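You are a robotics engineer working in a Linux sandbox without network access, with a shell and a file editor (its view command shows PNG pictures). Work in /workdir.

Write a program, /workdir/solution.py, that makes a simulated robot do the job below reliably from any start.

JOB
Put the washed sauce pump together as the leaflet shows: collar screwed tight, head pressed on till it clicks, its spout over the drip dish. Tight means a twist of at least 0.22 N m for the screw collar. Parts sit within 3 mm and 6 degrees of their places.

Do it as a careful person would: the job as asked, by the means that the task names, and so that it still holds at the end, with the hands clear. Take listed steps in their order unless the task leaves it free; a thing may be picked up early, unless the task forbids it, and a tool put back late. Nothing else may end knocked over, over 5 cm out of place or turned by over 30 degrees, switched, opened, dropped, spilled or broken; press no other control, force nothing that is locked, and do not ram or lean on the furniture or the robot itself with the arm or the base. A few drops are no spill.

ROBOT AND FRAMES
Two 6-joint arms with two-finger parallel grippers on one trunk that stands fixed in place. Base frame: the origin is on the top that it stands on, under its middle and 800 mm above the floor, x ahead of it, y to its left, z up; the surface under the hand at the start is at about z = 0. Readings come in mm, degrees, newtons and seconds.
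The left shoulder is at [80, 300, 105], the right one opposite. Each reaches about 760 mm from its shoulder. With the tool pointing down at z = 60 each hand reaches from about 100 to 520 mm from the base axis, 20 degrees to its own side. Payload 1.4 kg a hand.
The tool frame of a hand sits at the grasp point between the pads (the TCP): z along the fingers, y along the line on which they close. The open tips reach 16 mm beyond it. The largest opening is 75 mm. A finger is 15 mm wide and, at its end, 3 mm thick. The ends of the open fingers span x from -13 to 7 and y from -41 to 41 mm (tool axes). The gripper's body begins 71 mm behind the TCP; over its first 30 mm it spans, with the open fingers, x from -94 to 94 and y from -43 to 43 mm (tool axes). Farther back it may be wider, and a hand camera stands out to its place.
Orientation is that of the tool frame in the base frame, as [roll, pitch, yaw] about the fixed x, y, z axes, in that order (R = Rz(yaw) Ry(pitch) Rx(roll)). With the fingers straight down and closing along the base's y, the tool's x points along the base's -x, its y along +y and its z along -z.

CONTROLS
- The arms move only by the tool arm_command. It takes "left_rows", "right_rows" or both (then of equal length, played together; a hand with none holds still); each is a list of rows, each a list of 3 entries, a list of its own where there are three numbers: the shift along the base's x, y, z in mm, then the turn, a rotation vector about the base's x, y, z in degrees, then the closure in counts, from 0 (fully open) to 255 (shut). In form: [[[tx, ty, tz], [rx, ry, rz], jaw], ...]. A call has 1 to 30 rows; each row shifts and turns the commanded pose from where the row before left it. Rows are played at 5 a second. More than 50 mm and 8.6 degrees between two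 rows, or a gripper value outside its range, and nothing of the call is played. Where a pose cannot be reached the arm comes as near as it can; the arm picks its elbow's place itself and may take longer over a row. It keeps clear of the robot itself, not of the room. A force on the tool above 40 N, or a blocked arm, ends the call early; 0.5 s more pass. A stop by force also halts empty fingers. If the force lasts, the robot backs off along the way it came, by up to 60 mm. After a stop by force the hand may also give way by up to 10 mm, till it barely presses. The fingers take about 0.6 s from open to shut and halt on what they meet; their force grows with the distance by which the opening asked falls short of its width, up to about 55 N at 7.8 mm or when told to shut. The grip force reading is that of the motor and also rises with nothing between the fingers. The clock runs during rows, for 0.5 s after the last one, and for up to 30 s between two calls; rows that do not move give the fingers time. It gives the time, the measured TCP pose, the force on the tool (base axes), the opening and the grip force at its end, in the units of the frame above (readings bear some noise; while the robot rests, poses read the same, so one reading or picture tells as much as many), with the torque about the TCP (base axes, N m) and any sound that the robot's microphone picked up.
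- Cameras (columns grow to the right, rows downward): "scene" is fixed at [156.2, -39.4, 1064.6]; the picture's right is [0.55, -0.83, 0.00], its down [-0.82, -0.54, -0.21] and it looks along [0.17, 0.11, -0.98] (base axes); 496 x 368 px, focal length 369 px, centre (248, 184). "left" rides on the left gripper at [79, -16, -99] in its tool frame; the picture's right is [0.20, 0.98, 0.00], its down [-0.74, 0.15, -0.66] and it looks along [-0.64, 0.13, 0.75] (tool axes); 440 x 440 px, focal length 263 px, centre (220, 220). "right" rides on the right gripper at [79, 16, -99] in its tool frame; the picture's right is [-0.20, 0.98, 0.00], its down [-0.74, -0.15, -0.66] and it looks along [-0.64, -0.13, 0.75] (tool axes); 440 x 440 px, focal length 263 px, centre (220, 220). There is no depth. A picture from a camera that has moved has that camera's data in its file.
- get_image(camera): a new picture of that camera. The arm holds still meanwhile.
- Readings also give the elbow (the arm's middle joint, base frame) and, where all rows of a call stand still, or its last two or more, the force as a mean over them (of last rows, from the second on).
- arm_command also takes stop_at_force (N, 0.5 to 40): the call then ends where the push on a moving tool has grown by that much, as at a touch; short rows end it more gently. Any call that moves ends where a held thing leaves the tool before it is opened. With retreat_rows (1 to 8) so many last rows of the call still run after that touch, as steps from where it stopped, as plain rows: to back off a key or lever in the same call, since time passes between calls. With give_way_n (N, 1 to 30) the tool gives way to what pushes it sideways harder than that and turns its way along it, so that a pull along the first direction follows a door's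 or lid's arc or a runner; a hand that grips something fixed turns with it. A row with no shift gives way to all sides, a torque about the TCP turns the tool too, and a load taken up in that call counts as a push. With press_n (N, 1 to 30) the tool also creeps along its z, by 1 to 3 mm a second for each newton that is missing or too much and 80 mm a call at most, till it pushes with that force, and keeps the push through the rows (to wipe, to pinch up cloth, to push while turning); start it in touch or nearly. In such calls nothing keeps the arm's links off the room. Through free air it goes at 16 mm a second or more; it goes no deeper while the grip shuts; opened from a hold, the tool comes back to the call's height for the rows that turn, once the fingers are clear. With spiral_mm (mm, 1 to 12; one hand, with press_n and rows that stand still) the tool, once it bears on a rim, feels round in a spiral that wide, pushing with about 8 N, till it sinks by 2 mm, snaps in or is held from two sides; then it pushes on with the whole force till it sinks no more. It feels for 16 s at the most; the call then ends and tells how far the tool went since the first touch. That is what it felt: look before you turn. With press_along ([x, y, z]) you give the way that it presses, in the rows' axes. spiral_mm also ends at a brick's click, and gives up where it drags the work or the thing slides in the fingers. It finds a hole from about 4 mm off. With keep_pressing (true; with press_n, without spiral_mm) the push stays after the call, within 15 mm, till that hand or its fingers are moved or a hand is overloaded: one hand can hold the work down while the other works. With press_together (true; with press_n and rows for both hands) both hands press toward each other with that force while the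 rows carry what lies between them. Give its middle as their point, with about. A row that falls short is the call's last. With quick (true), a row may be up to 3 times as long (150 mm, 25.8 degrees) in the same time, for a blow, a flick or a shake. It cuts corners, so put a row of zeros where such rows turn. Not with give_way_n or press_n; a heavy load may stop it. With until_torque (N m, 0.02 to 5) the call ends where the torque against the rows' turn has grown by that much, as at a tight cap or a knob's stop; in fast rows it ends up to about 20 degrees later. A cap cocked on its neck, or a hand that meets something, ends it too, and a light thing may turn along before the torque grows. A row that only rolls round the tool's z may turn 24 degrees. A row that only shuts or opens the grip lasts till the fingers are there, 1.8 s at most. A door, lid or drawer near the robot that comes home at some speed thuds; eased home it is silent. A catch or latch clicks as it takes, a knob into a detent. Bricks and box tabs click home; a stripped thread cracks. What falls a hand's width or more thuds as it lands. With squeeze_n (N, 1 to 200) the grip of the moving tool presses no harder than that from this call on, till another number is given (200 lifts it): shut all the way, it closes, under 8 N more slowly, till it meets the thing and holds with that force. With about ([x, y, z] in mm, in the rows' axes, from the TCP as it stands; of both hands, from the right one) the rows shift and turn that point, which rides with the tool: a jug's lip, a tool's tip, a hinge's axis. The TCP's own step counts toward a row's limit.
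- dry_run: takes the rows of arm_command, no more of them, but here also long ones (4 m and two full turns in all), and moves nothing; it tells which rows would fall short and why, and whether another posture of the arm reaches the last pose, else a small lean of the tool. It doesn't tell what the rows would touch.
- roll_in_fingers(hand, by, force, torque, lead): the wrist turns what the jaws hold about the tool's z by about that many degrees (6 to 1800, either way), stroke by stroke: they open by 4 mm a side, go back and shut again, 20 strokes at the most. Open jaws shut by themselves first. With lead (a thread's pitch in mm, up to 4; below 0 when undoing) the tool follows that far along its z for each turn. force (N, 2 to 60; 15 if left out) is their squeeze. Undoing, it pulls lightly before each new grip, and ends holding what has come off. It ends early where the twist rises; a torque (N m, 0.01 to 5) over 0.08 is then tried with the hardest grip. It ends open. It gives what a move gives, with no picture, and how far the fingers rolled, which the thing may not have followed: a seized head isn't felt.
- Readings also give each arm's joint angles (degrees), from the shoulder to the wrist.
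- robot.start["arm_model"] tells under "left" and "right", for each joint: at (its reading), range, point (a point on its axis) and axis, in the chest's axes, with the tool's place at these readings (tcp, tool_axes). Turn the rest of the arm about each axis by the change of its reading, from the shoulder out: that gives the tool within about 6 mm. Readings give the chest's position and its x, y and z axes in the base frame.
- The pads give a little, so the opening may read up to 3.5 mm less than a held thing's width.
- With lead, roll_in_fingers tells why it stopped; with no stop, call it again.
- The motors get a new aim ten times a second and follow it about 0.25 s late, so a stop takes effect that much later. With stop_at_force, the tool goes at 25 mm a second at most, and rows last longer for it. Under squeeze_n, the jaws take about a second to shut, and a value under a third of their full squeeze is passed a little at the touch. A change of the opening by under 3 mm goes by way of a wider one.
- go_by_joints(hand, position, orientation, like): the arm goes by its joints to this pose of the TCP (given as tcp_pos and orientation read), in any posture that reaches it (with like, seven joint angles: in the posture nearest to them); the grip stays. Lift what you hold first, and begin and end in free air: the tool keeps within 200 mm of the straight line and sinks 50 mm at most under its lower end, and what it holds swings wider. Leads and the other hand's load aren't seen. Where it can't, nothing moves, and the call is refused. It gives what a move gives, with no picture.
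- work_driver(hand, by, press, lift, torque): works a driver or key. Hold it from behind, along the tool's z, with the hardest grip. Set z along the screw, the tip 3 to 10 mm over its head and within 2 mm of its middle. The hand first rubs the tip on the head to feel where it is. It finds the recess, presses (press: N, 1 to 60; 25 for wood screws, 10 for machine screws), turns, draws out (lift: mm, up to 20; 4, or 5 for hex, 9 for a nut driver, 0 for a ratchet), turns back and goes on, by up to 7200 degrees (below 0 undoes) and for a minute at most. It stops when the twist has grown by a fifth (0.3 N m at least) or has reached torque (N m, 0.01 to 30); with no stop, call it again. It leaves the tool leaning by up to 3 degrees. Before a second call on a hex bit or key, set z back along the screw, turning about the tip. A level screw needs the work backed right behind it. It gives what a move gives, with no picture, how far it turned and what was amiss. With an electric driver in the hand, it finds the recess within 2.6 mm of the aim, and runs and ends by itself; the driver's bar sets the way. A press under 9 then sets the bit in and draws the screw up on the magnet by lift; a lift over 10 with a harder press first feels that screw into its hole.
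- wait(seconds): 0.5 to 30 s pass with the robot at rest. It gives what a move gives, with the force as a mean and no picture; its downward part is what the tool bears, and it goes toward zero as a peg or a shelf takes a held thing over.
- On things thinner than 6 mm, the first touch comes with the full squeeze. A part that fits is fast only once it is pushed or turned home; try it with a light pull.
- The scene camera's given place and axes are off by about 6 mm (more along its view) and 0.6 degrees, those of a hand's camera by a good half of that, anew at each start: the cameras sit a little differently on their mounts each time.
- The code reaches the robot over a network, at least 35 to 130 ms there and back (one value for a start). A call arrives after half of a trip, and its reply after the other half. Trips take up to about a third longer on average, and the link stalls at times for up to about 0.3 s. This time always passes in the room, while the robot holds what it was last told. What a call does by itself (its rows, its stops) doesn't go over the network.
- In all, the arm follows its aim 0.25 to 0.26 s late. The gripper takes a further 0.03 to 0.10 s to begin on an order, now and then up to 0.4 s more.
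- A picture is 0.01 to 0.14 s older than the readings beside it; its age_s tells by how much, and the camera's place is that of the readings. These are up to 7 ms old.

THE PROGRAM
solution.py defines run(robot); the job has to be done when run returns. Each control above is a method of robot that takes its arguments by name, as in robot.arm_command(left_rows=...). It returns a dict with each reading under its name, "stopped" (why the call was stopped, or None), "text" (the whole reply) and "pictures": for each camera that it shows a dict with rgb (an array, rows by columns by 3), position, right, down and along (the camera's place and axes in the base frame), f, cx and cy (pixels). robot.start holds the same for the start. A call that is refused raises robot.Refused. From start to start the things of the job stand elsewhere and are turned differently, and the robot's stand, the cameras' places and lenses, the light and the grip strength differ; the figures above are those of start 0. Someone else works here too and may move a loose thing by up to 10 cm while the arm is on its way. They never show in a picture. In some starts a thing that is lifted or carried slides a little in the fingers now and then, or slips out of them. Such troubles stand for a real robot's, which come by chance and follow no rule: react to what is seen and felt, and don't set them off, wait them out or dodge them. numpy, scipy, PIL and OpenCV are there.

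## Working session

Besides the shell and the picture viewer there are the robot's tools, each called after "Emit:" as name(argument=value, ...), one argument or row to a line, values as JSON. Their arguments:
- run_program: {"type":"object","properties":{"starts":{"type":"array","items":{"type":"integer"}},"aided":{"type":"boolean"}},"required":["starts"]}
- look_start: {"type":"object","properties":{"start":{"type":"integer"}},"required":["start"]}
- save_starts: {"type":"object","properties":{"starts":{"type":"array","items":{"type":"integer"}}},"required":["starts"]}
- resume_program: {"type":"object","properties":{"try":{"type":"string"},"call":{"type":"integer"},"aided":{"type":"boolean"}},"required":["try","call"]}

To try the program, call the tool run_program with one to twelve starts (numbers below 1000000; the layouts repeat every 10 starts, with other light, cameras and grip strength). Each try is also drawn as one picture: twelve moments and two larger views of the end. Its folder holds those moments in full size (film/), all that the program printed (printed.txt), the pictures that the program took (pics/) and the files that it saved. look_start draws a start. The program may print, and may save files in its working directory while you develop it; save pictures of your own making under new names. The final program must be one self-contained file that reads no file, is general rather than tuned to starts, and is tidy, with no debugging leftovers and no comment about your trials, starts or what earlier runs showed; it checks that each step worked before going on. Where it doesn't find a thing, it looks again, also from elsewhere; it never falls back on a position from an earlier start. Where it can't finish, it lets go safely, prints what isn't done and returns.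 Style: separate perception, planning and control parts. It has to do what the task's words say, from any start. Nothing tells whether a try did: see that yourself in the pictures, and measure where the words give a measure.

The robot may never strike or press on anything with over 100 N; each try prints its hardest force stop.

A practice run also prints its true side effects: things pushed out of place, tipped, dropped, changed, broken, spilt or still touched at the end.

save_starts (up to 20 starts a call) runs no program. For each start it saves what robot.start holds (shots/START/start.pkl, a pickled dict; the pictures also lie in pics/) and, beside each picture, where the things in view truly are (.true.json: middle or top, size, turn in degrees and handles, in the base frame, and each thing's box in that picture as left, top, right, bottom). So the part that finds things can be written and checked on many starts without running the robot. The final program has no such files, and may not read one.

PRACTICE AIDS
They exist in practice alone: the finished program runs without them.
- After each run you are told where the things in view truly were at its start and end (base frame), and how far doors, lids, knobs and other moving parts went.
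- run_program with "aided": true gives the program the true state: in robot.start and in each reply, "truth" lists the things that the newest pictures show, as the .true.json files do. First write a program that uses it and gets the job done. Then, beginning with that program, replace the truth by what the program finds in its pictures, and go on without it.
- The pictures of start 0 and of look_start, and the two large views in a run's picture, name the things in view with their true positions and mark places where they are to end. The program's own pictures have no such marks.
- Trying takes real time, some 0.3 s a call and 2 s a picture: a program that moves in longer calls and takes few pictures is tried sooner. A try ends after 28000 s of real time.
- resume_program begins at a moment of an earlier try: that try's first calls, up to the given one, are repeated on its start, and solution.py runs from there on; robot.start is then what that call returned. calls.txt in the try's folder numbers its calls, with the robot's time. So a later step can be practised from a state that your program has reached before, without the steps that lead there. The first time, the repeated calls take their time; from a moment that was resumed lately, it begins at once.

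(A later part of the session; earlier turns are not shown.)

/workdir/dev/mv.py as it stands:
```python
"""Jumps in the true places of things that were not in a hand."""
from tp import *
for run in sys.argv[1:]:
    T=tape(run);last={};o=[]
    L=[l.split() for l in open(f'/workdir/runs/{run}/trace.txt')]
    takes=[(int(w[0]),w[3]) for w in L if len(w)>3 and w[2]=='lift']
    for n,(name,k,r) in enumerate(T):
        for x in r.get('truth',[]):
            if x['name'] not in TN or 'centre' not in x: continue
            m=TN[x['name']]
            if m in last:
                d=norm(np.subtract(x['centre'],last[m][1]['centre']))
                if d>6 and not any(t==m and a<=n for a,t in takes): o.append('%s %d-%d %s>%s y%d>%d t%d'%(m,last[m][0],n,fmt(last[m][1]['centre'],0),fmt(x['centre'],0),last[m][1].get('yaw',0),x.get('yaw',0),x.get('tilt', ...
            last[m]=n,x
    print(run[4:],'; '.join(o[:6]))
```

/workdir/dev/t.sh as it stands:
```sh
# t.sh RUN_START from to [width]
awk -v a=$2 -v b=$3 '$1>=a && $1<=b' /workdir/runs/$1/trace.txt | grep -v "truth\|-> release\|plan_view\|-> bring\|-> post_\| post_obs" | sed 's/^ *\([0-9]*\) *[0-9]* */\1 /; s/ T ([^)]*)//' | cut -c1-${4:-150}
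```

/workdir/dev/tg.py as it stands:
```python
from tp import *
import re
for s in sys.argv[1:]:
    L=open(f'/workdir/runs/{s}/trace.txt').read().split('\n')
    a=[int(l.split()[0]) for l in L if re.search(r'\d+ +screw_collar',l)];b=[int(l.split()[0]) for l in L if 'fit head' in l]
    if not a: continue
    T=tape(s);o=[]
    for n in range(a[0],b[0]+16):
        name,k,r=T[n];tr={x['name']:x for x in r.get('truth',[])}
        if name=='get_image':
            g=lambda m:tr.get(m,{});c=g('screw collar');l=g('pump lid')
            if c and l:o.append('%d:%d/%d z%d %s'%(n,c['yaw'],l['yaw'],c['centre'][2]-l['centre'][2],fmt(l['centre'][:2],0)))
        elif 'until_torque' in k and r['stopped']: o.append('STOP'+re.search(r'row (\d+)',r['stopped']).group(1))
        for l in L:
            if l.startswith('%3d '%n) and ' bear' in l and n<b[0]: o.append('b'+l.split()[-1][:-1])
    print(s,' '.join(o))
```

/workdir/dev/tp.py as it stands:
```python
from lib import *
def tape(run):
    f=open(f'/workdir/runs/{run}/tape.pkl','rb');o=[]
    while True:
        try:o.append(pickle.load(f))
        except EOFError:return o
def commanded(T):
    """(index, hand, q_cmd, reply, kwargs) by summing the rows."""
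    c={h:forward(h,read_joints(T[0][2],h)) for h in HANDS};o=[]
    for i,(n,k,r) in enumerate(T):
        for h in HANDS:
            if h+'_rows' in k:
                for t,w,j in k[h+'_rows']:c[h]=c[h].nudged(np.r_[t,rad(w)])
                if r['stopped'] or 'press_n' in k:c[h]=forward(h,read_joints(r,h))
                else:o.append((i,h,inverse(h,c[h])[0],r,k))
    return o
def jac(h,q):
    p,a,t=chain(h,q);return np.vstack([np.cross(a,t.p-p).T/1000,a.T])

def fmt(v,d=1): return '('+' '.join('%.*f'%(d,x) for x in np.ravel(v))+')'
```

Emit:
run_program(
  starts=[40,41,42,43,44,45,46,47,48,49],
  aided=true,
)

```text
start 40: the program ran to its end; ended at 267 s after 96 calls; force stops 0; side effects: none; picture: runs/013_start40/film.png
truly, at the start (base frame, mm): sauce pump stand middle [314.0, -145.0, 97.0], turned -97.0 degrees; pump lid middle [509.0, 227.0, 68.0], turned 60.0 degrees; pump barrel middle [524.0, -59.0, 63.0], turned -173.0 degrees; valve ball middle [304.0, 116.0, 61.0], turned 5.0 degrees; return spring middle [398.0, 302.0, 68.0], turned -128.0 degrees; piston middle [470.0, -85.0, 86.0], turned -155.0 degrees; drip dish middle [284.0, 197.0, 64.0], turned 83.0 degrees; screw collar middle [283.0, 19.0, 63.0], turned 178.0 degrees; pump head middle [370.0, 205.0, 80.0], turned 0.0 degrees; bun bottom middle [421.0, -317.0, 28.0]; dial middle [340.0, 400.0, 96.0], turned to 0.0 degrees (shut 0.0, open 355.0); bun bottom middle [318.0, -318.0, 28.0]; kitchen timer middle [340.0, 400.0, 65.0], turned -65.0 degrees; pump drying board middle [392.0, 140.0, 66.0], turned -90.0 degrees; tomato slice middle [445.0, -430.0, 22.0]; tongs middle [557.0, 389.0, 63.0], turned -2.0 degrees
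truly, at the end (base frame, mm): sauce pump stand middle [314.0, -145.0, 97.0], turned -97.0 degrees; pump lid middle [509.0, 227.0, 68.0], turned 60.0 degrees; pump barrel middle [524.0, -59.0, 63.0], turned -173.0 degrees; return spring middle [398.0, 302.0, 68.0], turned -128.0 degrees; piston middle [470.0, -85.0, 86.0], turned -155.0 degrees; drip dish middle [200.0, 94.0, 10.0], turned 81.0 degrees; screw collar middle [283.0, 19.0, 63.0], turned 178.0 degrees; pump head middle [370.0, 205.0, 80.0], turned 0.0 degrees; tomato slice middle [310.0, -444.0, 22.0]; bun bottom middle [318.0, -318.0, 28.0]; dial middle [340.0, 400.0, 96.0], turned to 0.0 degrees (shut 0.0, open 355.0); bamboo board middle [376.0, -480.0, 10.0], turned -85.0 degrees; lettuce leaf middle [337.0, -546.0, 21.0], its own corners [[312.0, -495.0, 19.0], [286.0, -579.0, 21.0], [377.0, -574.0, 27.0], [376.0, -499.0, 23.0]], 100% lying open; lettuce leaf middle [338.0, -551.0, 25.0], its own corners [[297.0, -515.0, 23.0], [289.0, -568.0, 23.0], [372.0, -599.0, 38.0], [371.0, -513.0, 26.0]], 100% lying open; bun bottom middle [421.0, -317.0, 28.0]; tomato slice middle [445.0, -430.0, 22.0]
truly, parts that move: dial turns from 0 (shut) to 355 (open) degrees: 0 at the start, 0 to 0 on the way, 0 at the end
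Stopped: neither hand can take the dish to its place. Not done: fit the dish, fit the lid, fit the barrel, fit the ball, fit the spring, fit the piston, fit the collar, screw the collar tight, fit the head, turn the spout over the dish.

start 41: the program ran to its end; ended at 885 s after 407 calls; force stops 0; side effects: none; picture: runs/013_start41/film.png
truly, at the start (base frame, mm): sauce pump stand middle [233.0, -108.0, 96.0], turned 24.0 degrees; pump lid middle [403.0, 266.0, 69.0], turned 68.0 degrees; pump barrel middle [366.0, -30.0, 92.0], turned -47.0 degrees; valve ball middle [302.0, 101.0, 61.0], turned -164.0 degrees; return spring middle [255.0, 365.0, 68.0], turned 106.0 degrees; piston middle [427.0, 24.0, 86.0], turned -86.0 degrees; drip dish middle [202.0, 252.0, 64.0], turned -89.0 degrees; screw collar middle [179.0, 85.0, 64.0], turned 17.0 degrees; pump head middle [270.0, 257.0, 80.0], turned 1.0 degrees; bun bottom middle [321.0, -267.0, 28.0]; tomato slice middle [345.0, -380.0, 22.0]; pump drying board middle [293.0, 193.0, 66.0], turned -89.0 degrees; tongs middle [457.0, 439.0, 63.0], turned -2.0 degrees; part-fried beef patty middle [597.0, -278.0, 68.0]; bamboo board middle [276.0, -430.0, 10.0], turned -85.0 degrees; dial middle [240.0, 450.0, 96.0], turned to 0.0 degrees (shut 0.0, open 355.0)
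truly, at the end (base frame, mm): sauce pump stand middle [233.0, -108.0, 96.0], turned 24.0 degrees; pump lid middle [221.0, -82.0, 153.0], turned 23.0 degrees; piston middle [221.0, -84.0, 180.0], turned -51.0 degrees; drip dish middle [254.0, -155.0, 62.0], turned 24.0 degrees; screw collar middle [221.0, -83.0, 165.0], turned 61.0 degrees; pump head middle [233.0, -117.0, 216.0], turned 22.0 degrees; tomato slice middle [210.0, -394.0, 22.0]; bamboo board middle [276.0, -430.0, 10.0], turned -85.0 degrees; tomato slice middle [345.0, -380.0, 22.0]; lettuce leaf middle [238.0, -501.0, 25.0], its own corners [[197.0, -465.0, 23.0], [189.0, -518.0, 23.0], [272.0, -549.0, 38.0], [271.0, -463.0, 26.0]], 100% lying open; lettuce leaf middle [237.0, -496.0, 21.0], its own corners [[212.0, -445.0, 19.0], [186.0, -529.0, 21.0], [277.0, -524.0, 27.0], [276.0, -449.0, 23.0]], 100% lying open; bun bottom middle [218.0, -268.0, 28.0]; bun bottom middle [321.0, -267.0, 28.0]; dial middle [240.0, 450.0, 96.0], turned to 0.0 degrees (shut 0.0, open 355.0); bun top middle [241.0, -613.0, 31.0]; pump drying board middle [291.0, 192.0, 66.0], turned -90.0 degrees
truly, parts that move: dial turns from 0 (shut) to 355 (open) degrees: 0 at the start, 0 to 0 on the way, 0 at the end; drip tray slides from 0 (shut) to 85 (open) mm: 0 at the start, 0 to 0 on the way, 0 at the end

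start 42: the program ran to its end; ended at 812 s after 364 calls; force stops 0; side effects: none; picture: runs/013_start42/film.png
truly, at the start (base frame, mm): sauce pump stand middle [340.0, -124.0, 98.0], turned -128.0 degrees; pump lid middle [410.0, 195.0, 69.0], turned -90.0 degrees; pump barrel middle [517.0, 109.0, 92.0], turned -21.0 degrees; return spring middle [321.0, 75.0, 74.0], turned -168.0 degrees; piston middle [460.0, 85.0, 92.0], turned -33.0 degrees; drip dish middle [244.0, 276.0, 63.0], turned 100.0 degrees; screw collar middle [228.0, 66.0, 64.0], turned 145.0 degrees; pump head middle [320.0, 205.0, 80.0], turned 0.0 degrees; bun bottom middle [371.0, -317.0, 28.0]; tongs middle [507.0, 389.0, 63.0], turned -2.0 degrees; dial middle [290.0, 400.0, 96.0], turned to 0.0 degrees (shut 0.0, open 355.0); kitchen timer middle [290.0, 400.0, 65.0], turned -65.0 degrees; bun bottom middle [268.0, -318.0, 28.0]; tomato slice middle [395.0, -430.0, 22.0]; pump drying board middle [342.0, 140.0, 66.0], turned -90.0 degrees; bamboo board middle [326.0, -480.0, 10.0], turned -85.0 degrees
truly, at the end (base frame, mm): sauce pump stand middle [340.0, -125.0, 98.0], turned -128.0 degrees; pump lid middle [365.0, -147.0, 153.0], turned -129.0 degrees; piston middle [365.0, -149.0, 180.0], turned -15.0 degrees; drip dish middle [299.0, -91.0, 68.0], turned -128.0 degrees; screw collar middle [365.0, -148.0, 165.0], turned 135.0 degrees; pump head middle [339.0, -131.0, 219.0], turned -128.0 degrees; tomato slice middle [260.0, -444.0, 22.0]; bun bottom middle [268.0, -318.0, 28.0]; bun bottom middle [371.0, -317.0, 28.0]; bamboo board middle [326.0, -480.0, 10.0], turned -85.0 degrees; tomato slice middle [395.0, -430.0, 22.0]; dial middle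 [290.0, 400.0, 96.0], turned to 0.0 degrees (shut 0.0, open 355.0); lettuce leaf middle [287.0, -546.0, 21.0], its own corners [[262.0, -495.0, 19.0], [236.0, -579.0, 21.0], [327.0, -574.0, 27.0], [326.0, -499.0, 23.0]], 100% lying open; lettuce leaf middle [288.0, -551.0, 25.0], its own corners [[247.0, -515.0, 23.0], [239.0, -568.0, 23.0], [322.0, -599.0, 38.0], [321.0, -513.0, 26.0]], 100% lying open; kitchen timer middle [290.0, 400.0, 65.0], turned -65.0 degrees; bun top middle [291.0, -663.0, 31.0]
truly, parts that move: dial turns from 0 (shut) to 355 (open) degrees: 0 at the start, 0 to 0 on the way, 0 at the end; drip tray slides from 0 (shut) to 85 (open) mm: 0 at the start, 0 to 0 on the way, 0 at the end

start 43: the program ran to its end; ended at 1264 s after 581 calls; force stops 0; side effects: none; picture: runs/013_start43/film.png
truly, at the start (base frame, mm): sauce pump stand middle [355.0, -119.0, 98.0], turned -25.0 degrees; pump lid middle [456.0, 228.0, 68.0], turned -107.0 degrees; pump barrel middle [433.0, 106.0, 98.0], turned 75.0 degrees; valve ball middle [269.0, 38.0, 61.0], turned 54.0 degrees; return spring middle [269.0, 78.0, 74.0], turned 25.0 degrees; piston middle [494.0, -11.0, 86.0], turned -76.0 degrees; drip dish middle [269.0, 268.0, 64.0], turned 73.0 degrees; screw collar middle [365.0, 118.0, 64.0], turned -2.0 degrees; pump head middle [329.0, 222.0, 80.0], turned -6.0 degrees; bun bottom middle [371.0, -317.0, 28.0]; tongs middle [507.0, 389.0, 63.0], turned -2.0 degrees; kitchen timer middle [290.0, 400.0, 65.0], turned -65.0 degrees; bun bottom middle [268.0, -318.0, 28.0]; pump drying board middle [344.0, 155.0, 66.0], turned -96.0 degrees; tomato slice middle [395.0, -430.0, 22.0]; bamboo board middle [326.0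, -480.0, 10.0], turned -85.0 degrees
truly, at the end (base frame, mm): sauce pump stand middle [355.0, -119.0, 98.0], turned -25.0 degrees; pump lid middle [368.0, -90.0, 154.0], turned 155.0 degrees; piston middle [368.0, -91.0, 180.0], turned -121.0 degrees; drip dish middle [334.0, -165.0, 66.0], turned -24.0 degrees; screw collar middle [368.0, -90.0, 166.0], turned 22.0 degrees; pump head middle [354.0, -121.0, 218.0], turned -25.0 degrees; tomato slice middle [260.0, -444.0, 22.0]; bun bottom middle [268.0, -318.0, 28.0]; bun bottom middle [371.0, -317.0, 28.0]; bamboo board middle [326.0, -480.0, 10.0], turned -85.0 degrees; tomato slice middle [395.0, -430.0, 22.0]; lettuce leaf middle [287.0, -546.0, 21.0], its own corners [[262.0, -495.0, 19.0], [236.0, -579.0, 21.0], [327.0, -574.0, 27.0], [326.0, -499.0, 23.0]], 100% lying open; lettuce leaf middle [288.0, -551.0, 25.0], its own corners [[247.0, -515.0, 23.0], [239.0, -568.0, 23.0], [322.0, -599.0, 38.0], [321.0, -513.0, 26.0]], 100% lying open; dial middle [290.0, 400.0, 96.0], turned to 0.0 degrees (shut 0.0, open 355.0); kitchen timer middle [290.0, 400.0, 65.0], turned -65.0 degrees; bun top middle [291.0, -663.0, 31.0]
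truly, parts that move: drip tray slides from 0 (shut) to 85 (open) mm: 0 at the start, 0 to 0 on the way, 0 at the end; dial turns from 0 (shut) to 355 (open) degrees: 0 at the start, 0 to 0 on the way, 0 at the end

start 44: the program ran to its end; ended at 906 s after 421 calls; force stops 0; side effects: none; picture: runs/013_start44/film.png
truly, at the start (base frame, mm): sauce pump stand middle [313.0, -106.0, 98.0], turned 174.0 degrees; pump lid middle [453.0, 203.0, 69.0], turned -92.0 degrees; pump barrel middle [551.0, -20.0, 92.0], turned -71.0 degrees; valve ball middle [378.0, 217.0, 61.0], turned -59.0 degrees; return spring middle [337.0, 128.0, 74.0], turned 172.0 degrees; piston middle [572.0, 33.0, 86.0], turned 144.0 degrees; drip dish middle [266.0, 186.0, 64.0], turned -99.0 degrees; screw collar middle [282.0, 55.0, 64.0], turned 126.0 degrees; pump head middle [312.0, 297.0, 62.0], turned -78.0 degrees; bun bottom middle [421.0, -317.0, 28.0]; dial middle [340.0, 400.0, 96.0], turned to 0.0 degrees (shut 0.0, open 355.0); bun bottom middle [318.0, -318.0, 28.0]; kitchen timer middle [340.0, 400.0, 65.0], turned -65.0 degrees; pump drying board middle [383.0, 150.0, 66.0], turned -92.0 degrees; tomato slice middle [445.0, -430.0, 22.0]; tongs middle [557.0, 389.0, 63.0], turned -2.0 degrees
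truly, at the end (base frame, mm): sauce pump stand middle [313.0, -106.0, 98.0], turned 174.0 degrees; pump lid middle [312.0, -139.0, 153.0], turned 173.0 degrees; piston middle [312.0, -139.0, 180.0], turned 96.0 degrees; drip dish middle [319.0, -56.0, 67.0], turned 174.0 degrees; screw collar middle [312.0, -139.0, 166.0], turned 98.0 degrees; pump head middle [317.0, -106.0, 217.0], turned 173.0 degrees; tomato slice middle [310.0, -444.0, 22.0]; bun bottom middle [318.0, -318.0, 28.0]; bamboo board middle [376.0, -480.0, 10.0], turned -85.0 degrees; lettuce leaf middle [337.0, -546.0, 21.0], its own corners [[312.0, -495.0, 19.0], [286.0, -579.0, 21.0], [377.0, -574.0, 27.0], [376.0, -499.0, 23.0]], 100% lying open; lettuce leaf middle [338.0, -551.0, 25.0], its own corners [[297.0, -515.0, 23.0], [289.0, -568.0, 23.0], [372.0, -599.0, 38.0], [371.0, -513.0, 26.0]], 100% lying open; bun bottom middle [421.0, -317.0, 28.0]; dial middle [340.0, 400.0, 96.0], turned to 0.0 degrees (shut 0.0, open 355.0); tomato slice middle [445.0, -430.0, 22.0]; kitchen timer middle [340.0, 400.0, 65.0], turned -65.0 degrees; bun top middle [341.0, -663.0, 31.0]
truly, parts that move: dial turns from 0 (shut) to 355 (open) degrees: 0 at the start, 0 to 0 on the way, 0 at the end

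start 45: the program ran to its end; ended at 783 s after 347 calls; force stops 0; side effects: none; picture: runs/013_start45/film.png
truly, at the start (base frame, mm): sauce pump stand middle [325.0, -211.0, 96.0], turned -27.0 degrees; pump lid middle [410.0, 145.0, 69.0], turned -90.0 degrees; pump barrel middle [496.0, -133.0, 92.0], turned -111.0 degrees; return spring middle [354.0, 255.0, 68.0], turned 176.0 degrees; piston middle [509.0, -68.0, 86.0], turned 45.0 degrees; drip dish middle [271.0, 264.0, 58.0], turned 4.0 degrees; screw collar middle [232.0, 60.0, 64.0], turned -91.0 degrees; pump head middle [283.0, 149.0, 68.0], turned 100.0 degrees; bun bottom middle [371.0, -367.0, 28.0]; dial middle [290.0, 350.0, 96.0], turned to 0.0 degrees (shut 0.0, open 355.0); tongs middle [507.0, 339.0, 63.0], turned -2.0 degrees; kitchen timer middle [290.0, 350.0, 65.0], turned -65.0 degrees; bun bottom middle [268.0, -368.0, 28.0]; tomato slice middle [395.0, -480.0, 22.0]; pump drying board middle [342.0, 90.0, 66.0], turned -90.0 degrees; tomato slice middle [260.0, -494.0, 22.0]
truly, at the end (base frame, mm): sauce pump stand middle [324.0, -208.0, 97.0], turned -28.0 degrees; pump lid middle [338.0, -181.0, 153.0], turned 151.0 degrees; piston middle [337.0, -182.0, 180.0], turned 63.0 degrees; drip dish middle [300.0, -253.0, 64.0], turned -29.0 degrees; screw collar middle [338.0, -181.0, 165.0], turned 170.0 degrees; pump head middle [322.0, -213.0, 217.0], turned -28.0 degrees; bun bottom middle [268.0, -368.0, 28.0]; tomato slice middle [260.0, -494.0, 22.0]; bun bottom middle [371.0, -367.0, 28.0]; dial middle [290.0, 350.0, 96.0], turned to 0.0 degrees (shut 0.0, open 355.0); tomato slice middle [395.0, -480.0, 22.0]; bamboo board middle [326.0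, -530.0, 10.0], turned -85.0 degrees; kitchen timer middle [290.0, 350.0, 65.0], turned -65.0 degrees; lettuce leaf middle [287.0, -596.0, 21.0], its own corners [[262.0, -545.0, 19.0], [236.0, -629.0, 21.0], [327.0, -624.0, 27.0], [326.0, -549.0, 23.0]], 100% lying open; lettuce leaf middle [288.0, -601.0, 25.0], its own corners [[247.0, -565.0, 23.0], [239.0, -618.0, 23.0], [322.0, -649.0, 38.0], [321.0, -563.0, 26.0]], 100% lying open; tongs middle [507.0, 339.0, 63.0], turned -2.0 degrees
truly, parts that move: dial turns from 0 (shut) to 355 (open) degrees: 0 at the start, 0 to 0 on the way, 0 at the end

start 46: the program ran to its end; ended at 864 s after 387 calls; force stops 0; side effects: none; picture: runs/013_start46/film.png
truly, at the start (base frame, mm): sauce pump stand middle [252.0, -130.0, 98.0], turned -90.0 degrees; pump lid middle [360.0, 145.0, 69.0], turned -90.0 degrees; pump barrel middle [437.0, -91.0, 92.0], turned 108.0 degrees; return spring middle [184.0, 97.0, 74.0], turned -106.0 degrees; piston middle [475.0, 17.0, 86.0], turned 68.0 degrees; drip dish middle [199.0, 231.0, 62.0], turned -12.0 degrees; screw collar middle [204.0, 15.0, 64.0], turned -90.0 degrees; pump head middle [270.0, 155.0, 80.0], turned 0.0 degrees; tongs middle [457.0, 339.0, 63.0], turned -2.0 degrees; bun bottom middle [321.0, -367.0, 28.0]; dial middle [240.0, 350.0, 96.0], turned to 0.0 degrees (shut 0.0, open 355.0); bun bottom middle [218.0, -368.0, 28.0]; tomato slice middle [345.0, -480.0, 22.0]; part-fried beef patty middle [597.0, -378.0, 68.0]; pump drying board middle [292.0, 90.0, 66.0], turned -90.0 degrees; bamboo board middle [276.0, -530.0, 10.0], turned -85.0 degrees
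truly, at the end (base frame, mm): sauce pump stand middle [251.0, -130.0, 98.0], turned -90.0 degrees; pump lid middle [283.0, -130.0, 154.0], turned -91.0 degrees; piston middle [284.0, -130.0, 181.0], turned 55.0 degrees; drip dish middle [201.0, -131.0, 66.0], turned 91.0 degrees; screw collar middle [283.0, -130.0, 166.0], turned -114.0 degrees; pump head middle [218.0, 150.0, 66.0], turned -163.0 degrees; bun bottom middle [218.0, -368.0, 28.0]; bun bottom middle [321.0, -367.0, 28.0]; tomato slice middle [210.0, -494.0, 22.0]; tomato slice middle [345.0, -480.0, 22.0]; dial middle [240.0, 350.0, 96.0], turned to 0.0 degrees (shut 0.0, open 355.0); bamboo board middle [276.0, -530.0, 10.0], turned -85.0 degrees; kitchen timer middle [240.0, 350.0, 65.0], turned -65.0 degrees; lettuce leaf middle [237.0, -596.0, 21.0], its own corners [[212.0, -545.0, 19.0], [186.0, -629.0, 21.0], [277.0, -624.0, 27.0], [276.0, -549.0, 23.0]], 100% lying open; lettuce leaf middle [238.0, -601.0, 25.0], its own corners [[197.0, -565.0, 23.0], [189.0, -618.0, 23.0], [272.0, -649.0, 38.0], [271.0, -563.0, 26.0]], 100% lying open; tongs middle [457.0, 339.0, 63.0], turned -2.0 degrees
truly, parts that move: dial turns from 0 (shut) to 355 (open) degrees: 0 at the start, 0 to 0 on the way, 0 at the end; drip tray slides from 0 (shut) to 85 (open) mm: 0 at the start, 0 to 0 on the way, 0 at the end
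Stopped: the head is not where it was. Not done: fit the head, turn the spout over the dish.

start 47: the program ran to its end; ended at 805 s after 382 calls; force stops 0; side effects: none; picture: runs/013_start47/film.png
truly, at the start (base frame, mm): sauce pump stand middle [340.0, -168.0, 98.0], turned -142.0 degrees; pump lid middle [408.0, 141.0, 69.0], turned -90.0 degrees; pump barrel middle [461.0, -13.0, 98.0], turned 67.0 degrees; valve ball middle [346.0, 34.0, 61.0], turned 29.0 degrees; return spring middle [226.0, -19.0, 74.0], turned 152.0 degrees; piston middle [523.0, 143.0, 86.0], turned 1.0 degrees; drip dish middle [244.0, 232.0, 61.0], turned 8.0 degrees; screw collar middle [241.0, 106.0, 64.0], turned 162.0 degrees; pump head middle [318.0, 151.0, 80.0], turned 0.0 degrees; bun bottom middle [371.0, -367.0, 28.0]; dial middle [290.0, 350.0, 96.0], turned to 0.0 degrees (shut 0.0, open 355.0); tongs middle [507.0, 339.0, 63.0], turned -2.0 degrees; kitchen timer middle [290.0, 350.0, 65.0], turned -65.0 degrees; bun bottom middle [268.0, -368.0, 28.0]; tomato slice middle [395.0, -480.0, 22.0]; pump drying board middle [340.0, 86.0, 66.0], turned -90.0 degrees
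truly, at the end (base frame, mm): sauce pump stand middle [340.0, -168.0, 98.0], turned -142.0 degrees; pump lid middle [359.0, -196.0, 153.0], turned -142.0 degrees; piston middle [358.0, -198.0, 180.0], turned -52.0 degrees; drip dish middle [308.0, -128.0, 67.0], turned 38.0 degrees; screw collar middle [358.0, -196.0, 165.0], turned 103.0 degrees; pump head middle [337.0, -173.0, 218.0], turned -141.0 degrees; bun bottom middle [268.0, -368.0, 28.0]; dial middle [290.0, 350.0, 96.0], turned to 0.0 degrees (shut 0.0, open 355.0); bun bottom middle [371.0, -367.0, 28.0]; tomato slice middle [395.0, -480.0, 22.0]; bamboo board middle [326.0, -530.0, 10.0], turned -85.0 degrees; kitchen timer middle [290.0, 350.0, 65.0], turned -65.0 degrees; lettuce leaf middle [287.0, -596.0, 21.0], its own corners [[262.0, -545.0, 19.0], [236.0, -629.0, 21.0], [327.0, -624.0, 27.0], [326.0, -549.0, 23.0]], 100% lying open; lettuce leaf middle [288.0, -601.0, 25.0], its own corners [[247.0, -565.0, 23.0], [239.0, -618.0, 23.0], [322.0, -649.0, 38.0], [321.0, -563.0, 26.0]], 100% lying open; tongs middle [507.0, 339.0, 63.0], turned -2.0 degrees; pump drying board middle [340.0, 86.0, 66.0], turned -90.0 degrees
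truly, parts that move: dial turns from 0 (shut) to 355 (open) degrees: 0 at the start, 0 to 0 on the way, 0 at the end; drip tray slides from 0 (shut) to 85 (open) mm: 0 at the start, 0 to 0 on the way, 0 at the end

start 48: the program ran to its end; ended at 865 s after 418 calls; force stops 0; side effects: none; picture: runs/013_start48/film.png
truly, at the start (base frame, mm): sauce pump stand middle [255.0, -137.0, 98.0], turned -88.0 degrees; pump lid middle [377.0, 163.0, 69.0], turned -151.0 degrees; pump barrel middle [438.0, -104.0, 92.0], turned 124.0 degrees; valve ball middle [194.0, -44.0, 55.0], turned -140.0 degrees; return spring middle [265.0, 278.0, 68.0], turned 178.0 degrees; piston middle [458.0, -32.0, 86.0], turned 66.0 degrees; drip dish middle [202.0, 150.0, 64.0], turned -90.0 degrees; screw collar middle [194.0, 254.0, 58.0], turned 56.0 degrees; pump head middle [270.0, 155.0, 80.0], turned 0.0 degrees; tongs middle [457.0, 339.0, 63.0], turned -2.0 degrees; bun bottom middle [321.0, -367.0, 28.0]; dial middle [240.0, 350.0, 96.0], turned to 0.0 degrees (shut 0.0, open 355.0); kitchen timer middle [240.0, 350.0, 65.0], turned -65.0 degrees; tomato slice middle [345.0, -480.0, 22.0]; part-fried beef patty middle [597.0, -378.0, 68.0]; pump drying board middle [292.0, 90.0, 66.0], turned -90.0 degrees
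truly, at the end (base frame, mm): sauce pump stand middle [255.0, -137.0, 98.0], turned -88.0 degrees; pump lid middle [287.0, -137.0, 154.0], turned 92.0 degrees; piston middle [286.0, -137.0, 180.0], turned 38.0 degrees; drip dish middle [203.0, -140.0, 66.0], turned -89.0 degrees; screw collar middle [287.0, -137.0, 166.0], turned -45.0 degrees; pump head middle [253.0, -137.0, 218.0], turned -90.0 degrees; bun bottom middle [218.0, -368.0, 28.0]; bun bottom middle [321.0, -367.0, 28.0]; tomato slice middle [210.0, -494.0, 22.0]; dial middle [240.0, 350.0, 96.0], turned to 0.0 degrees (shut 0.0, open 355.0); tomato slice middle [345.0, -480.0, 22.0]; bamboo board middle [276.0, -530.0, 10.0], turned -85.0 degrees; kitchen timer middle [240.0, 350.0, 65.0], turned -65.0 degrees; lettuce leaf middle [237.0, -596.0, 21.0], its own corners [[212.0, -545.0, 19.0], [186.0, -629.0, 21.0], [277.0, -624.0, 27.0], [276.0, -549.0, 23.0]], 100% lying open; lettuce leaf middle [238.0, -601.0, 25.0], its own corners [[197.0, -565.0, 23.0], [189.0, -618.0, 23.0], [272.0, -649.0, 38.0], [271.0, -563.0, 26.0]], 100% lying open; tongs middle [457.0, 339.0, 63.0], turned -2.0 degrees
truly, parts that move: dial turns from 0 (shut) to 355 (open) degrees: 0 at the start, 0 to 0 on the way, 0 at the end; drip tray slides from 0 (shut) to 85 (open) mm: 0 at the start, 0 to 0 on the way, 0 at the end

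start 49: the program ran to its end; ended at 785 s after 362 calls; force stops 0; side effects: none; picture: runs/013_start49/film.png
truly, at the start (base frame, mm): sauce pump stand middle [232.0, -123.0, 98.0], turned -94.0 degrees; pump lid middle [360.0, 145.0, 69.0], turned -90.0 degrees; pump barrel middle [416.0, -14.0, 98.0], turned 42.0 degrees; return spring middle [256.0, 67.0, 74.0], turned 153.0 degrees; piston middle [342.0, 43.0, 92.0], turned 129.0 degrees; drip dish middle [205.0, 188.0, 64.0], turned -91.0 degrees; screw collar middle [171.0, 13.0, 64.0], turned -48.0 degrees; pump head middle [270.0, 155.0, 80.0], turned 0.0 degrees; tongs middle [457.0, 339.0, 63.0], turned -2.0 degrees; bun bottom middle [321.0, -367.0, 28.0]; kitchen timer middle [240.0, 350.0, 65.0], turned -65.0 degrees; tomato slice middle [345.0, -480.0, 22.0]; bun bottom middle [218.0, -368.0, 28.0]; part-fried beef patty middle [597.0, -378.0, 68.0]; pump drying board middle [292.0, 90.0, 66.0], turned -90.0 degrees; bamboo board middle [276.0, -530.0, 10.0], turned -85.0 degrees
truly, at the end (base frame, mm): sauce pump stand middle [232.0, -123.0, 98.0], turned -94.0 degrees; pump lid middle [263.0, -125.0, 154.0], turned -95.0 degrees; piston middle [263.0, -126.0, 180.0], turned 125.0 degrees; drip dish middle [181.0, -117.0, 66.0], turned 86.0 degrees; screw collar middle [263.0, -125.0, 166.0], turned -74.0 degrees; pump head middle [229.0, -123.0, 218.0], turned -96.0 degrees; bun bottom middle [218.0, -368.0, 28.0]; bun bottom middle [321.0, -367.0, 28.0]; tomato slice middle [210.0, -494.0, 22.0]; dial middle [240.0, 350.0, 96.0], turned to 0.0 degrees (shut 0.0, open 355.0); tomato slice middle [345.0, -480.0, 22.0]; bamboo board middle [276.0, -530.0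, 10.0], turned -85.0 degrees; kitchen timer middle [240.0, 350.0, 65.0], turned -65.0 degrees; lettuce leaf middle [237.0, -596.0, 21.0], its own corners [[212.0, -545.0, 19.0], [186.0, -629.0, 21.0], [277.0, -624.0, 27.0], [276.0, -549.0, 23.0]], 100% lying open; lettuce leaf middle [238.0, -601.0, 25.0], its own corners [[197.0, -565.0, 23.0], [189.0, -618.0, 23.0], [272.0, -649.0, 38.0], [271.0, -563.0, 26.0]], 100% lying open; tongs middle [457.0, 339.0, 63.0], turned -2.0 degrees
truly, parts that move: drip tray slides from 0 (shut) to 85 (open) mm: 0 at the start, 0 to 0 on the way, 0 at the end; dial turns from 0 (shut) to 355 (open) degrees: 0 at the start, 0 to 0 on the way, 0 at the end
```

```bash
cd /workdir/dev; cp -r src src_013; python sm.py $(ls ../runs | grep 013_) | cut -c1-900; python mv.py $(ls ../runs | grep 013_) | cut -c1-300; python tg.py $(ls ../runs | grep 013_ | grep -v 40) | cut -c1-200
```

```text
start40 |dish@40 L12-30 [Stopped stopped in row 9 (left] search |dish@69 L11-30 [Lost the dish is not where] search |dish@89 [Trouble neither hand can take the] |dish@91 [Trouble neither hand can take the] [Stopped row 6 (row 6: joint] |dish@94 [Trouble neither hand can take the] |dish@95 [Trouble neither hand can take the] END 267s 297MB
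start41 |dish@41 R4-43S R9-24 |lid@86 L14-30 [Stopped stopped in row 9 (left] search |lid@114 L14-30 |barr@140 R14-36 |ball@168 R13-24 |spri@191 L15-30 |pist@216 R15-30 [Lost the piston is not where] inspect |pist@256 |coll@256 L14-30 |screw@283 tigT |head@365 R11-50 sinkF11.4 |aim_s@405 END 885s 308MB
start42 |dish@42 L14-10S [Lost the dish is not where] search |dish@61 L13-24S R14-30 |lid@107 L13-43 |barr@135 R13-50 |ball@161 R13-24 |spri@186 R15-24 |pist@211 R15-36 |coll@239 R14-30 sinkF3.3 |screw@268 tigT |head@333 R11-50 |aim_s@362 END 812s 292MB
start43 |dish@40 L16-10S R14-30 |lid@86 L14-30 |barr@116 R14-43 |ball@143 R13-24 thud@167 |spri@168 R15-30 |pist@192 L14-43 |coll@221 R14-30 |screw@248 tigT |head@321 R14-50 [Lost the head is not where] search |head@347 L13-50 [Stopped stopped in row 8 (left] search |head@375 R8-50 [Lost the head is not where] search |head@398 L10-50 [Lost the head is not where] search |head@418 L14-17S R10-36 sinkF10.8 sinkF12.0 circF sinkF11.7 circF [Trouble the head does not go] |head@493 sinkF11.9 sinkF10.4 circF sinkF11.4 circF [Trouble the head does not go] |head@548 R9-36 |aim_s@579 END 1264s 292MB
start44 |dish@40 L13-24 [Lost the dish is not where] search |dish@61 L12-30 |lid@88 L14-36 |barr@115 R14-43 |ball@142 L10-36 [Lost the ball is not where] search |ball@161 R9-43 [Lost the ball is not where] search |ball@181 L12-17S R12-24 |spri@223 R15-30 |pist@249 L14-43 |coll@279 R14-30 |screw@306 tigT |head@378 L13-50 sinkF11.4 |aim_s@419 END 906s 283MB
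start45 |dish@43 L14-10S R14-30 |lid@89 R11-36 |barr@116 R14-36 |ball@142 R13-30 |spri@165 L12-50 |pist@190 R15-30 |coll@217 R14-30 |screw@244 tigT |head@314 R13-43 |aim_s@345 END 783s 291MB
start46 |dish@41 L13-10S R14-30 |lid@86 R14-30 |barr@114 R14-36 |ball@142 L9-43 |spri@166 R15-24 |pist@192 R15-30 |coll@220 R13-30 sinkF4.0 |screw@250 tigT |head@323 R15-36 [Stopped stopped in row 11 (right] search |head@350 L12-43 [Lost the head is not where] [Stopped row 5 (row 5: joint] |head@356 R12-36 [Lost the head is not where] search |head@376 L10-43 [Lost the head is not where] [Stopped row 5 (row 5: joint] |head@382 R9-43 [Lost the head is not where] END 864s 291MB
start47 |dish@41 L15-10S L14-30 |lid@87 R14-36 |barr@115 R14-36 |ball@143 R13-24 |spri@167 R15-24 |pist@193 L13-60 |coll@220 R14-30 [Lost the collar is not where] search |coll@240 R12-30 sinkF3.3 |screw@269 tigT |head@339 R13-43 sinkF12.9 |aim_s@380 END 805s 293MB
start48 |dish@41 L10-24 [NoWay the right camera has no] |lid@67 L14-30 sinkF4.9 R14-30 |barr@127 R14-36 |ball@154 L12-36 thud@179 |spri@180 R12-50 |pist@204 R15-30 |coll@233 R12-36 F10@243 sinkF39.1 |screw@272 tigT |head@345 R15-36 sinkF11.6 sinkF14.3 circF |aim_s@402 R14-43 END 865s 292MB
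start49 |dish@42 R13-30S R13-24 |lid@87 L14-30 |barr@116 R14-36 |ball@144 L11-30 [NoWay the right camera has no] |spri@168 R15-30 |pist@193 L15-36 |coll@219 L13-36 [NoWay the right camera has no] |screw@246 tigT |head@318 R14-36 sinkF11.8 |aim_s@360 END 785s 294MB
start40 ball 50-51 (304 116 61)>(557 117 55) y5>-34 t56; ball 51-52 (557 117 55)>(606 58 55) y-34>-151 t78
start41 
start42 dish 43-44 (244 276 63)>(308 320 58) y100>84 t0
start43 
start44 dish 43-44 (266 186 64)>(323 220 64) y-99>-97 t0
start45 
start46 
start47 collar 221-222 (241 106 64)>(252 171 64) y162>162 t0
start48 
start49 
013_start41 283:74/25 z21 (220 -82) 286:74/25 z21 (220 -82) 291:-26/24 z21 (220 -82) 297:-125/24 z19 (220 -82) 303:136/24 z19 (220 -82) 309:37/24 z18 (221 -81) 315:-61/23 z18 (221 -81) 321:-159/23 z17
013_start42 268:147/-128 z21 (365 -147) 271:147/-128 z21 (365 -147) 276:18/-129 z20 (365 -147) 282:-111/-129 z19 (365 -147) 288:120/-129 z18 (365 -146) 294:-9/-128 z17 (366 -147) 300:-137/-128 z16 (36
013_start43 248:34/155 z21 (368 -91) 251:34/155 z21 (368 -91) 256:-86/155 z21 (368 -90) 262:155/155 z20 (369 -91) 268:36/155 z18 (369 -91) 274:-82/155 z17 (369 -90) 280:159/155 z16 (369 -90) 286:40/15
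013_start44 306:109/174 z22 (311 -139) 309:109/174 z22 (311 -139) 314:0/173 z20 (311 -139) 320:-110/174 z20 (311 -138) 326:141/173 z19 (311 -139) 332:34/174 z17 (312 -139) 338:-75/174 z17 (312 -139) 3
013_start45 244:-178/153 z22 (340 -186) 247:-178/153 z22 (340 -186) 252:72/153 z21 (340 -187) 258:-37/153 z20 (340 -187) 264:-146/153 z19 (340 -186) 270:106/153 z18 (340 -186) 276:-4/153 z17 (340 -186
013_start46 250:-103/-90 z21 (283 -129) 253:-103/-90 z21 (283 -129) 258:149/-91 z21 (283 -130) 264:41/-91 z19 (283 -130) 270:-68/-91 z18 (283 -130) 276:-177/-91 z18 (283 -130) 282:73/-91 z16 (283 -130
013_start47 269:116/-142 z21 (358 -196) 272:116/-142 z21 (358 -196) 277:-3/-142 z21 (359 -195) 283:-122/-143 z20 (359 -195) 289:119/-143 z19 (358 -195) 295:0/-143 z18 (359 -195) 301:-118/-143 z17 (358
013_start48 272:-34/92 z21 (287 -136) 275:-34/92 z21 (287 -136) 280:-153/91 z20 (287 -137) 286:87/92 z20 (287 -137) 292:-32/92 z18 (287 -137) 298:-151/92 z17 (287 -137) 304:91/91 z16 (287 -137) 310:-2
013_start49 246:-63/-94 z21 (262 -125) 249:-63/-94 z21 (262 -125) 254:-172/-95 z20 (263 -125) 260:79/-95 z19 (263 -125) 266:-29/-95 z18 (263 -125) 272:-138/-95 z18 (263 -125) 278:114/-95 z17 (263 -125
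```

```bash
cd /workdir/dev; sh t.sh 013_start40 40 96 175 | grep -v " \. [lr] [0-9]* at .*gap 7[0-9]\.[0-9] 0\.[0-9] *$" | head -90
```

```text
40 locate (384.1 142.9 48.0)(-0.0 -0.0)-90 stand .
40 -> locate [1.06,(307.2 -140.4 48.1)(2.3 0.3)-96] 30.7s
40 locate (384.0 143.5 48.0)(-0.0 -0.0)-89 lid .
40 -> locate [1.06,(499.6 230.9 54.6)(-1.5 3.9)60] 11.6s
40 locate (384.5 143.5 48.1)(-0.0 -0.0)-90 head .
40 -> locate [1.04,(362.3 241.0 64.6)(0.8 -1.1)0] 24.7s
40 locate (384.4 143.5 48.2)(0.0 -0.0)-90 dish .
40 -> locate [1.22,(276.0 199.2 55.0)(-0.4 1.7)84] 16.5s
40 locate (384.2 143.3 48.2)(0.0 -0.0)-89 collar .
40 -> locate [1.02,(277.1 23.8 54.6)(10.5 -4.0)-0] 1.8s
40 locate (384.2 143.3 48.2)(0.0 -0.0)-89 barrel .
40 -> locate [0.90,(513.7 -11.7 61.2)(86.2 9.5)-72] 21.6s
40 locate (384.2 143.3 48.2)(0.0 -0.0)-89 spring .
40 -> locate [0.80,(389.1 305.1 48.4)(0.1 -0.1)-0] 1.6s
40 locate (384.4 143.3 48.3)(0.0 0.0)-90 piston .
40 -> locate [0.84,(463.8 -81.3 49.0)(0.3 0.1)0] 1.9s
40 locate (384.4 143.4 48.2)(0.0 0.0)-90 ball .
40 -> locate [0.96,(296.8 118.7 54.7)(0.0 -0.0)-0] 1.8s
40 fit dish
40 plan_transfer dish .
40 -> plan_transfer [left m12.5 w69 b10 lean-30,None] 0.6s
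40 take dish left m12.5 w69 b10 lean-30
43 look l boar:0.70/98 lid:0.73/155 head:0.68/110 barr:0.61/84 dish:0.88/191 pist:NO spri:NO ball:0.70/23
45 look l boar:0.74/78 lid:0.57/136 head:0.62/104 dish:0.74/190 ball:0.65/23
48 . l 5 at (268.6 201.0 81.3) lag (0.6 0.2 1.9) (-0.0 -0.1 0.2) F (-1.4 0.5 0.6) gap 68.2 49.2   
48 lift dish 45.00
49 . l 11 at (265.8 201.5 124.5) lag (-2.1 0.6 -0.1) (0.1 0.5 0.3) F (2.0 -0.7 0.5) gap 68.2 48.7   
49 -> lift None dish 
50 look l boar:0.73/107 lid:0.72/152 dish:0.70/161 spri:NO ball:0.65/23
50 insert dish
50 bring dish stand (0.0 -52.4 7.5)(0.0 0.0)0 7 0 2
51 . l 20 at (260.0 37.0 172.5) lag (14.2 172.5 63.8) (-4.2 6.9 -3.7) F (2.0 -2.5 1.1) gap 0.0 42.7  stopped in row 9 (left hand): the held thing left the tool; the commanded 
51 !! Stopped stopped in row 9 (left hand): the held thing left the tool; the commanded pose is now the measured one
51 !! Stopped stopped in row 9 (left hand): the held thing left the tool; the commanded pose is now the measured one
51 !! Stopped stopped in row 9 (left hand): the held thing left the tool; the commanded pose is now the measured one
51 recover .
51 note_slip dish@(-172.9 -11.9 81.7)(-7.4 -4.8)-3
52 . l 1 at (259.1 39.5 172.9) lag (-0.9 2.5 0.4) (0.4 -0.0 0.1) F (0.9 -1.3 0.4) gap 68.7 0.2   
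54 -> note_slip . dish 
54 search dish
54 tour . 150.00
69 locate (384.4 143.4 48.0)(0.1 0.1)-90 dish .
69 -> locate [0.61,(284.1 -39.8 45.6)(0.1 -1.2)3] 3.0s
69 fit dish
69 plan_transfer dish .
69 -> plan_transfer [left m11.2 w69 b10 lean-30,None] 0.4s
69 take dish left m11.2 w69 b10 lean-30
72 look l stan:0.55/332 barr:0.62/29 dish:NO pist:NO coll:0.68/88
72 shows dish False
72 !! Lost the dish is not where it was
72 !! Lost the dish is not where it was
72 recover .
74 search dish
74 tour . 150.00
89 locate (384.4 143.3 48.0)(0.1 0.1)-89 dish .
89 -> locate [0.68,(422.2 -96.5 47.4)(-0.6 -0.4)9] 2.5s
89 fit dish
89 plan_transfer dish .
89 !! Trouble neither hand can take the dish to its place
89 !! Trouble neither hand can take the dish to its place
89 recover .
91 fit dish
91 plan_transfer dish .
91 !! Trouble neither hand can take the dish to its place
91 !! Trouble neither hand can take the dish to its place
91 recover .
93 !! Stopped row 6 (row 6: joint 4 at its end (1 is at the shoulder); short by 4.0 mm and 0.0 degrees)
93 recover .
94 fit dish
94 plan_transfer dish .
94 !! Trouble neither hand can take the dish to its place
94 !! Trouble neither hand can take the dish to its place
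94 recover .
95 fit dish
95 plan_transfer dish .
95 !! Trouble neither hand can take the dish to its place
95 !! Trouble neither hand can take the dish to its place
95 finish
96 END cpu 156.49241984 MB 297
```

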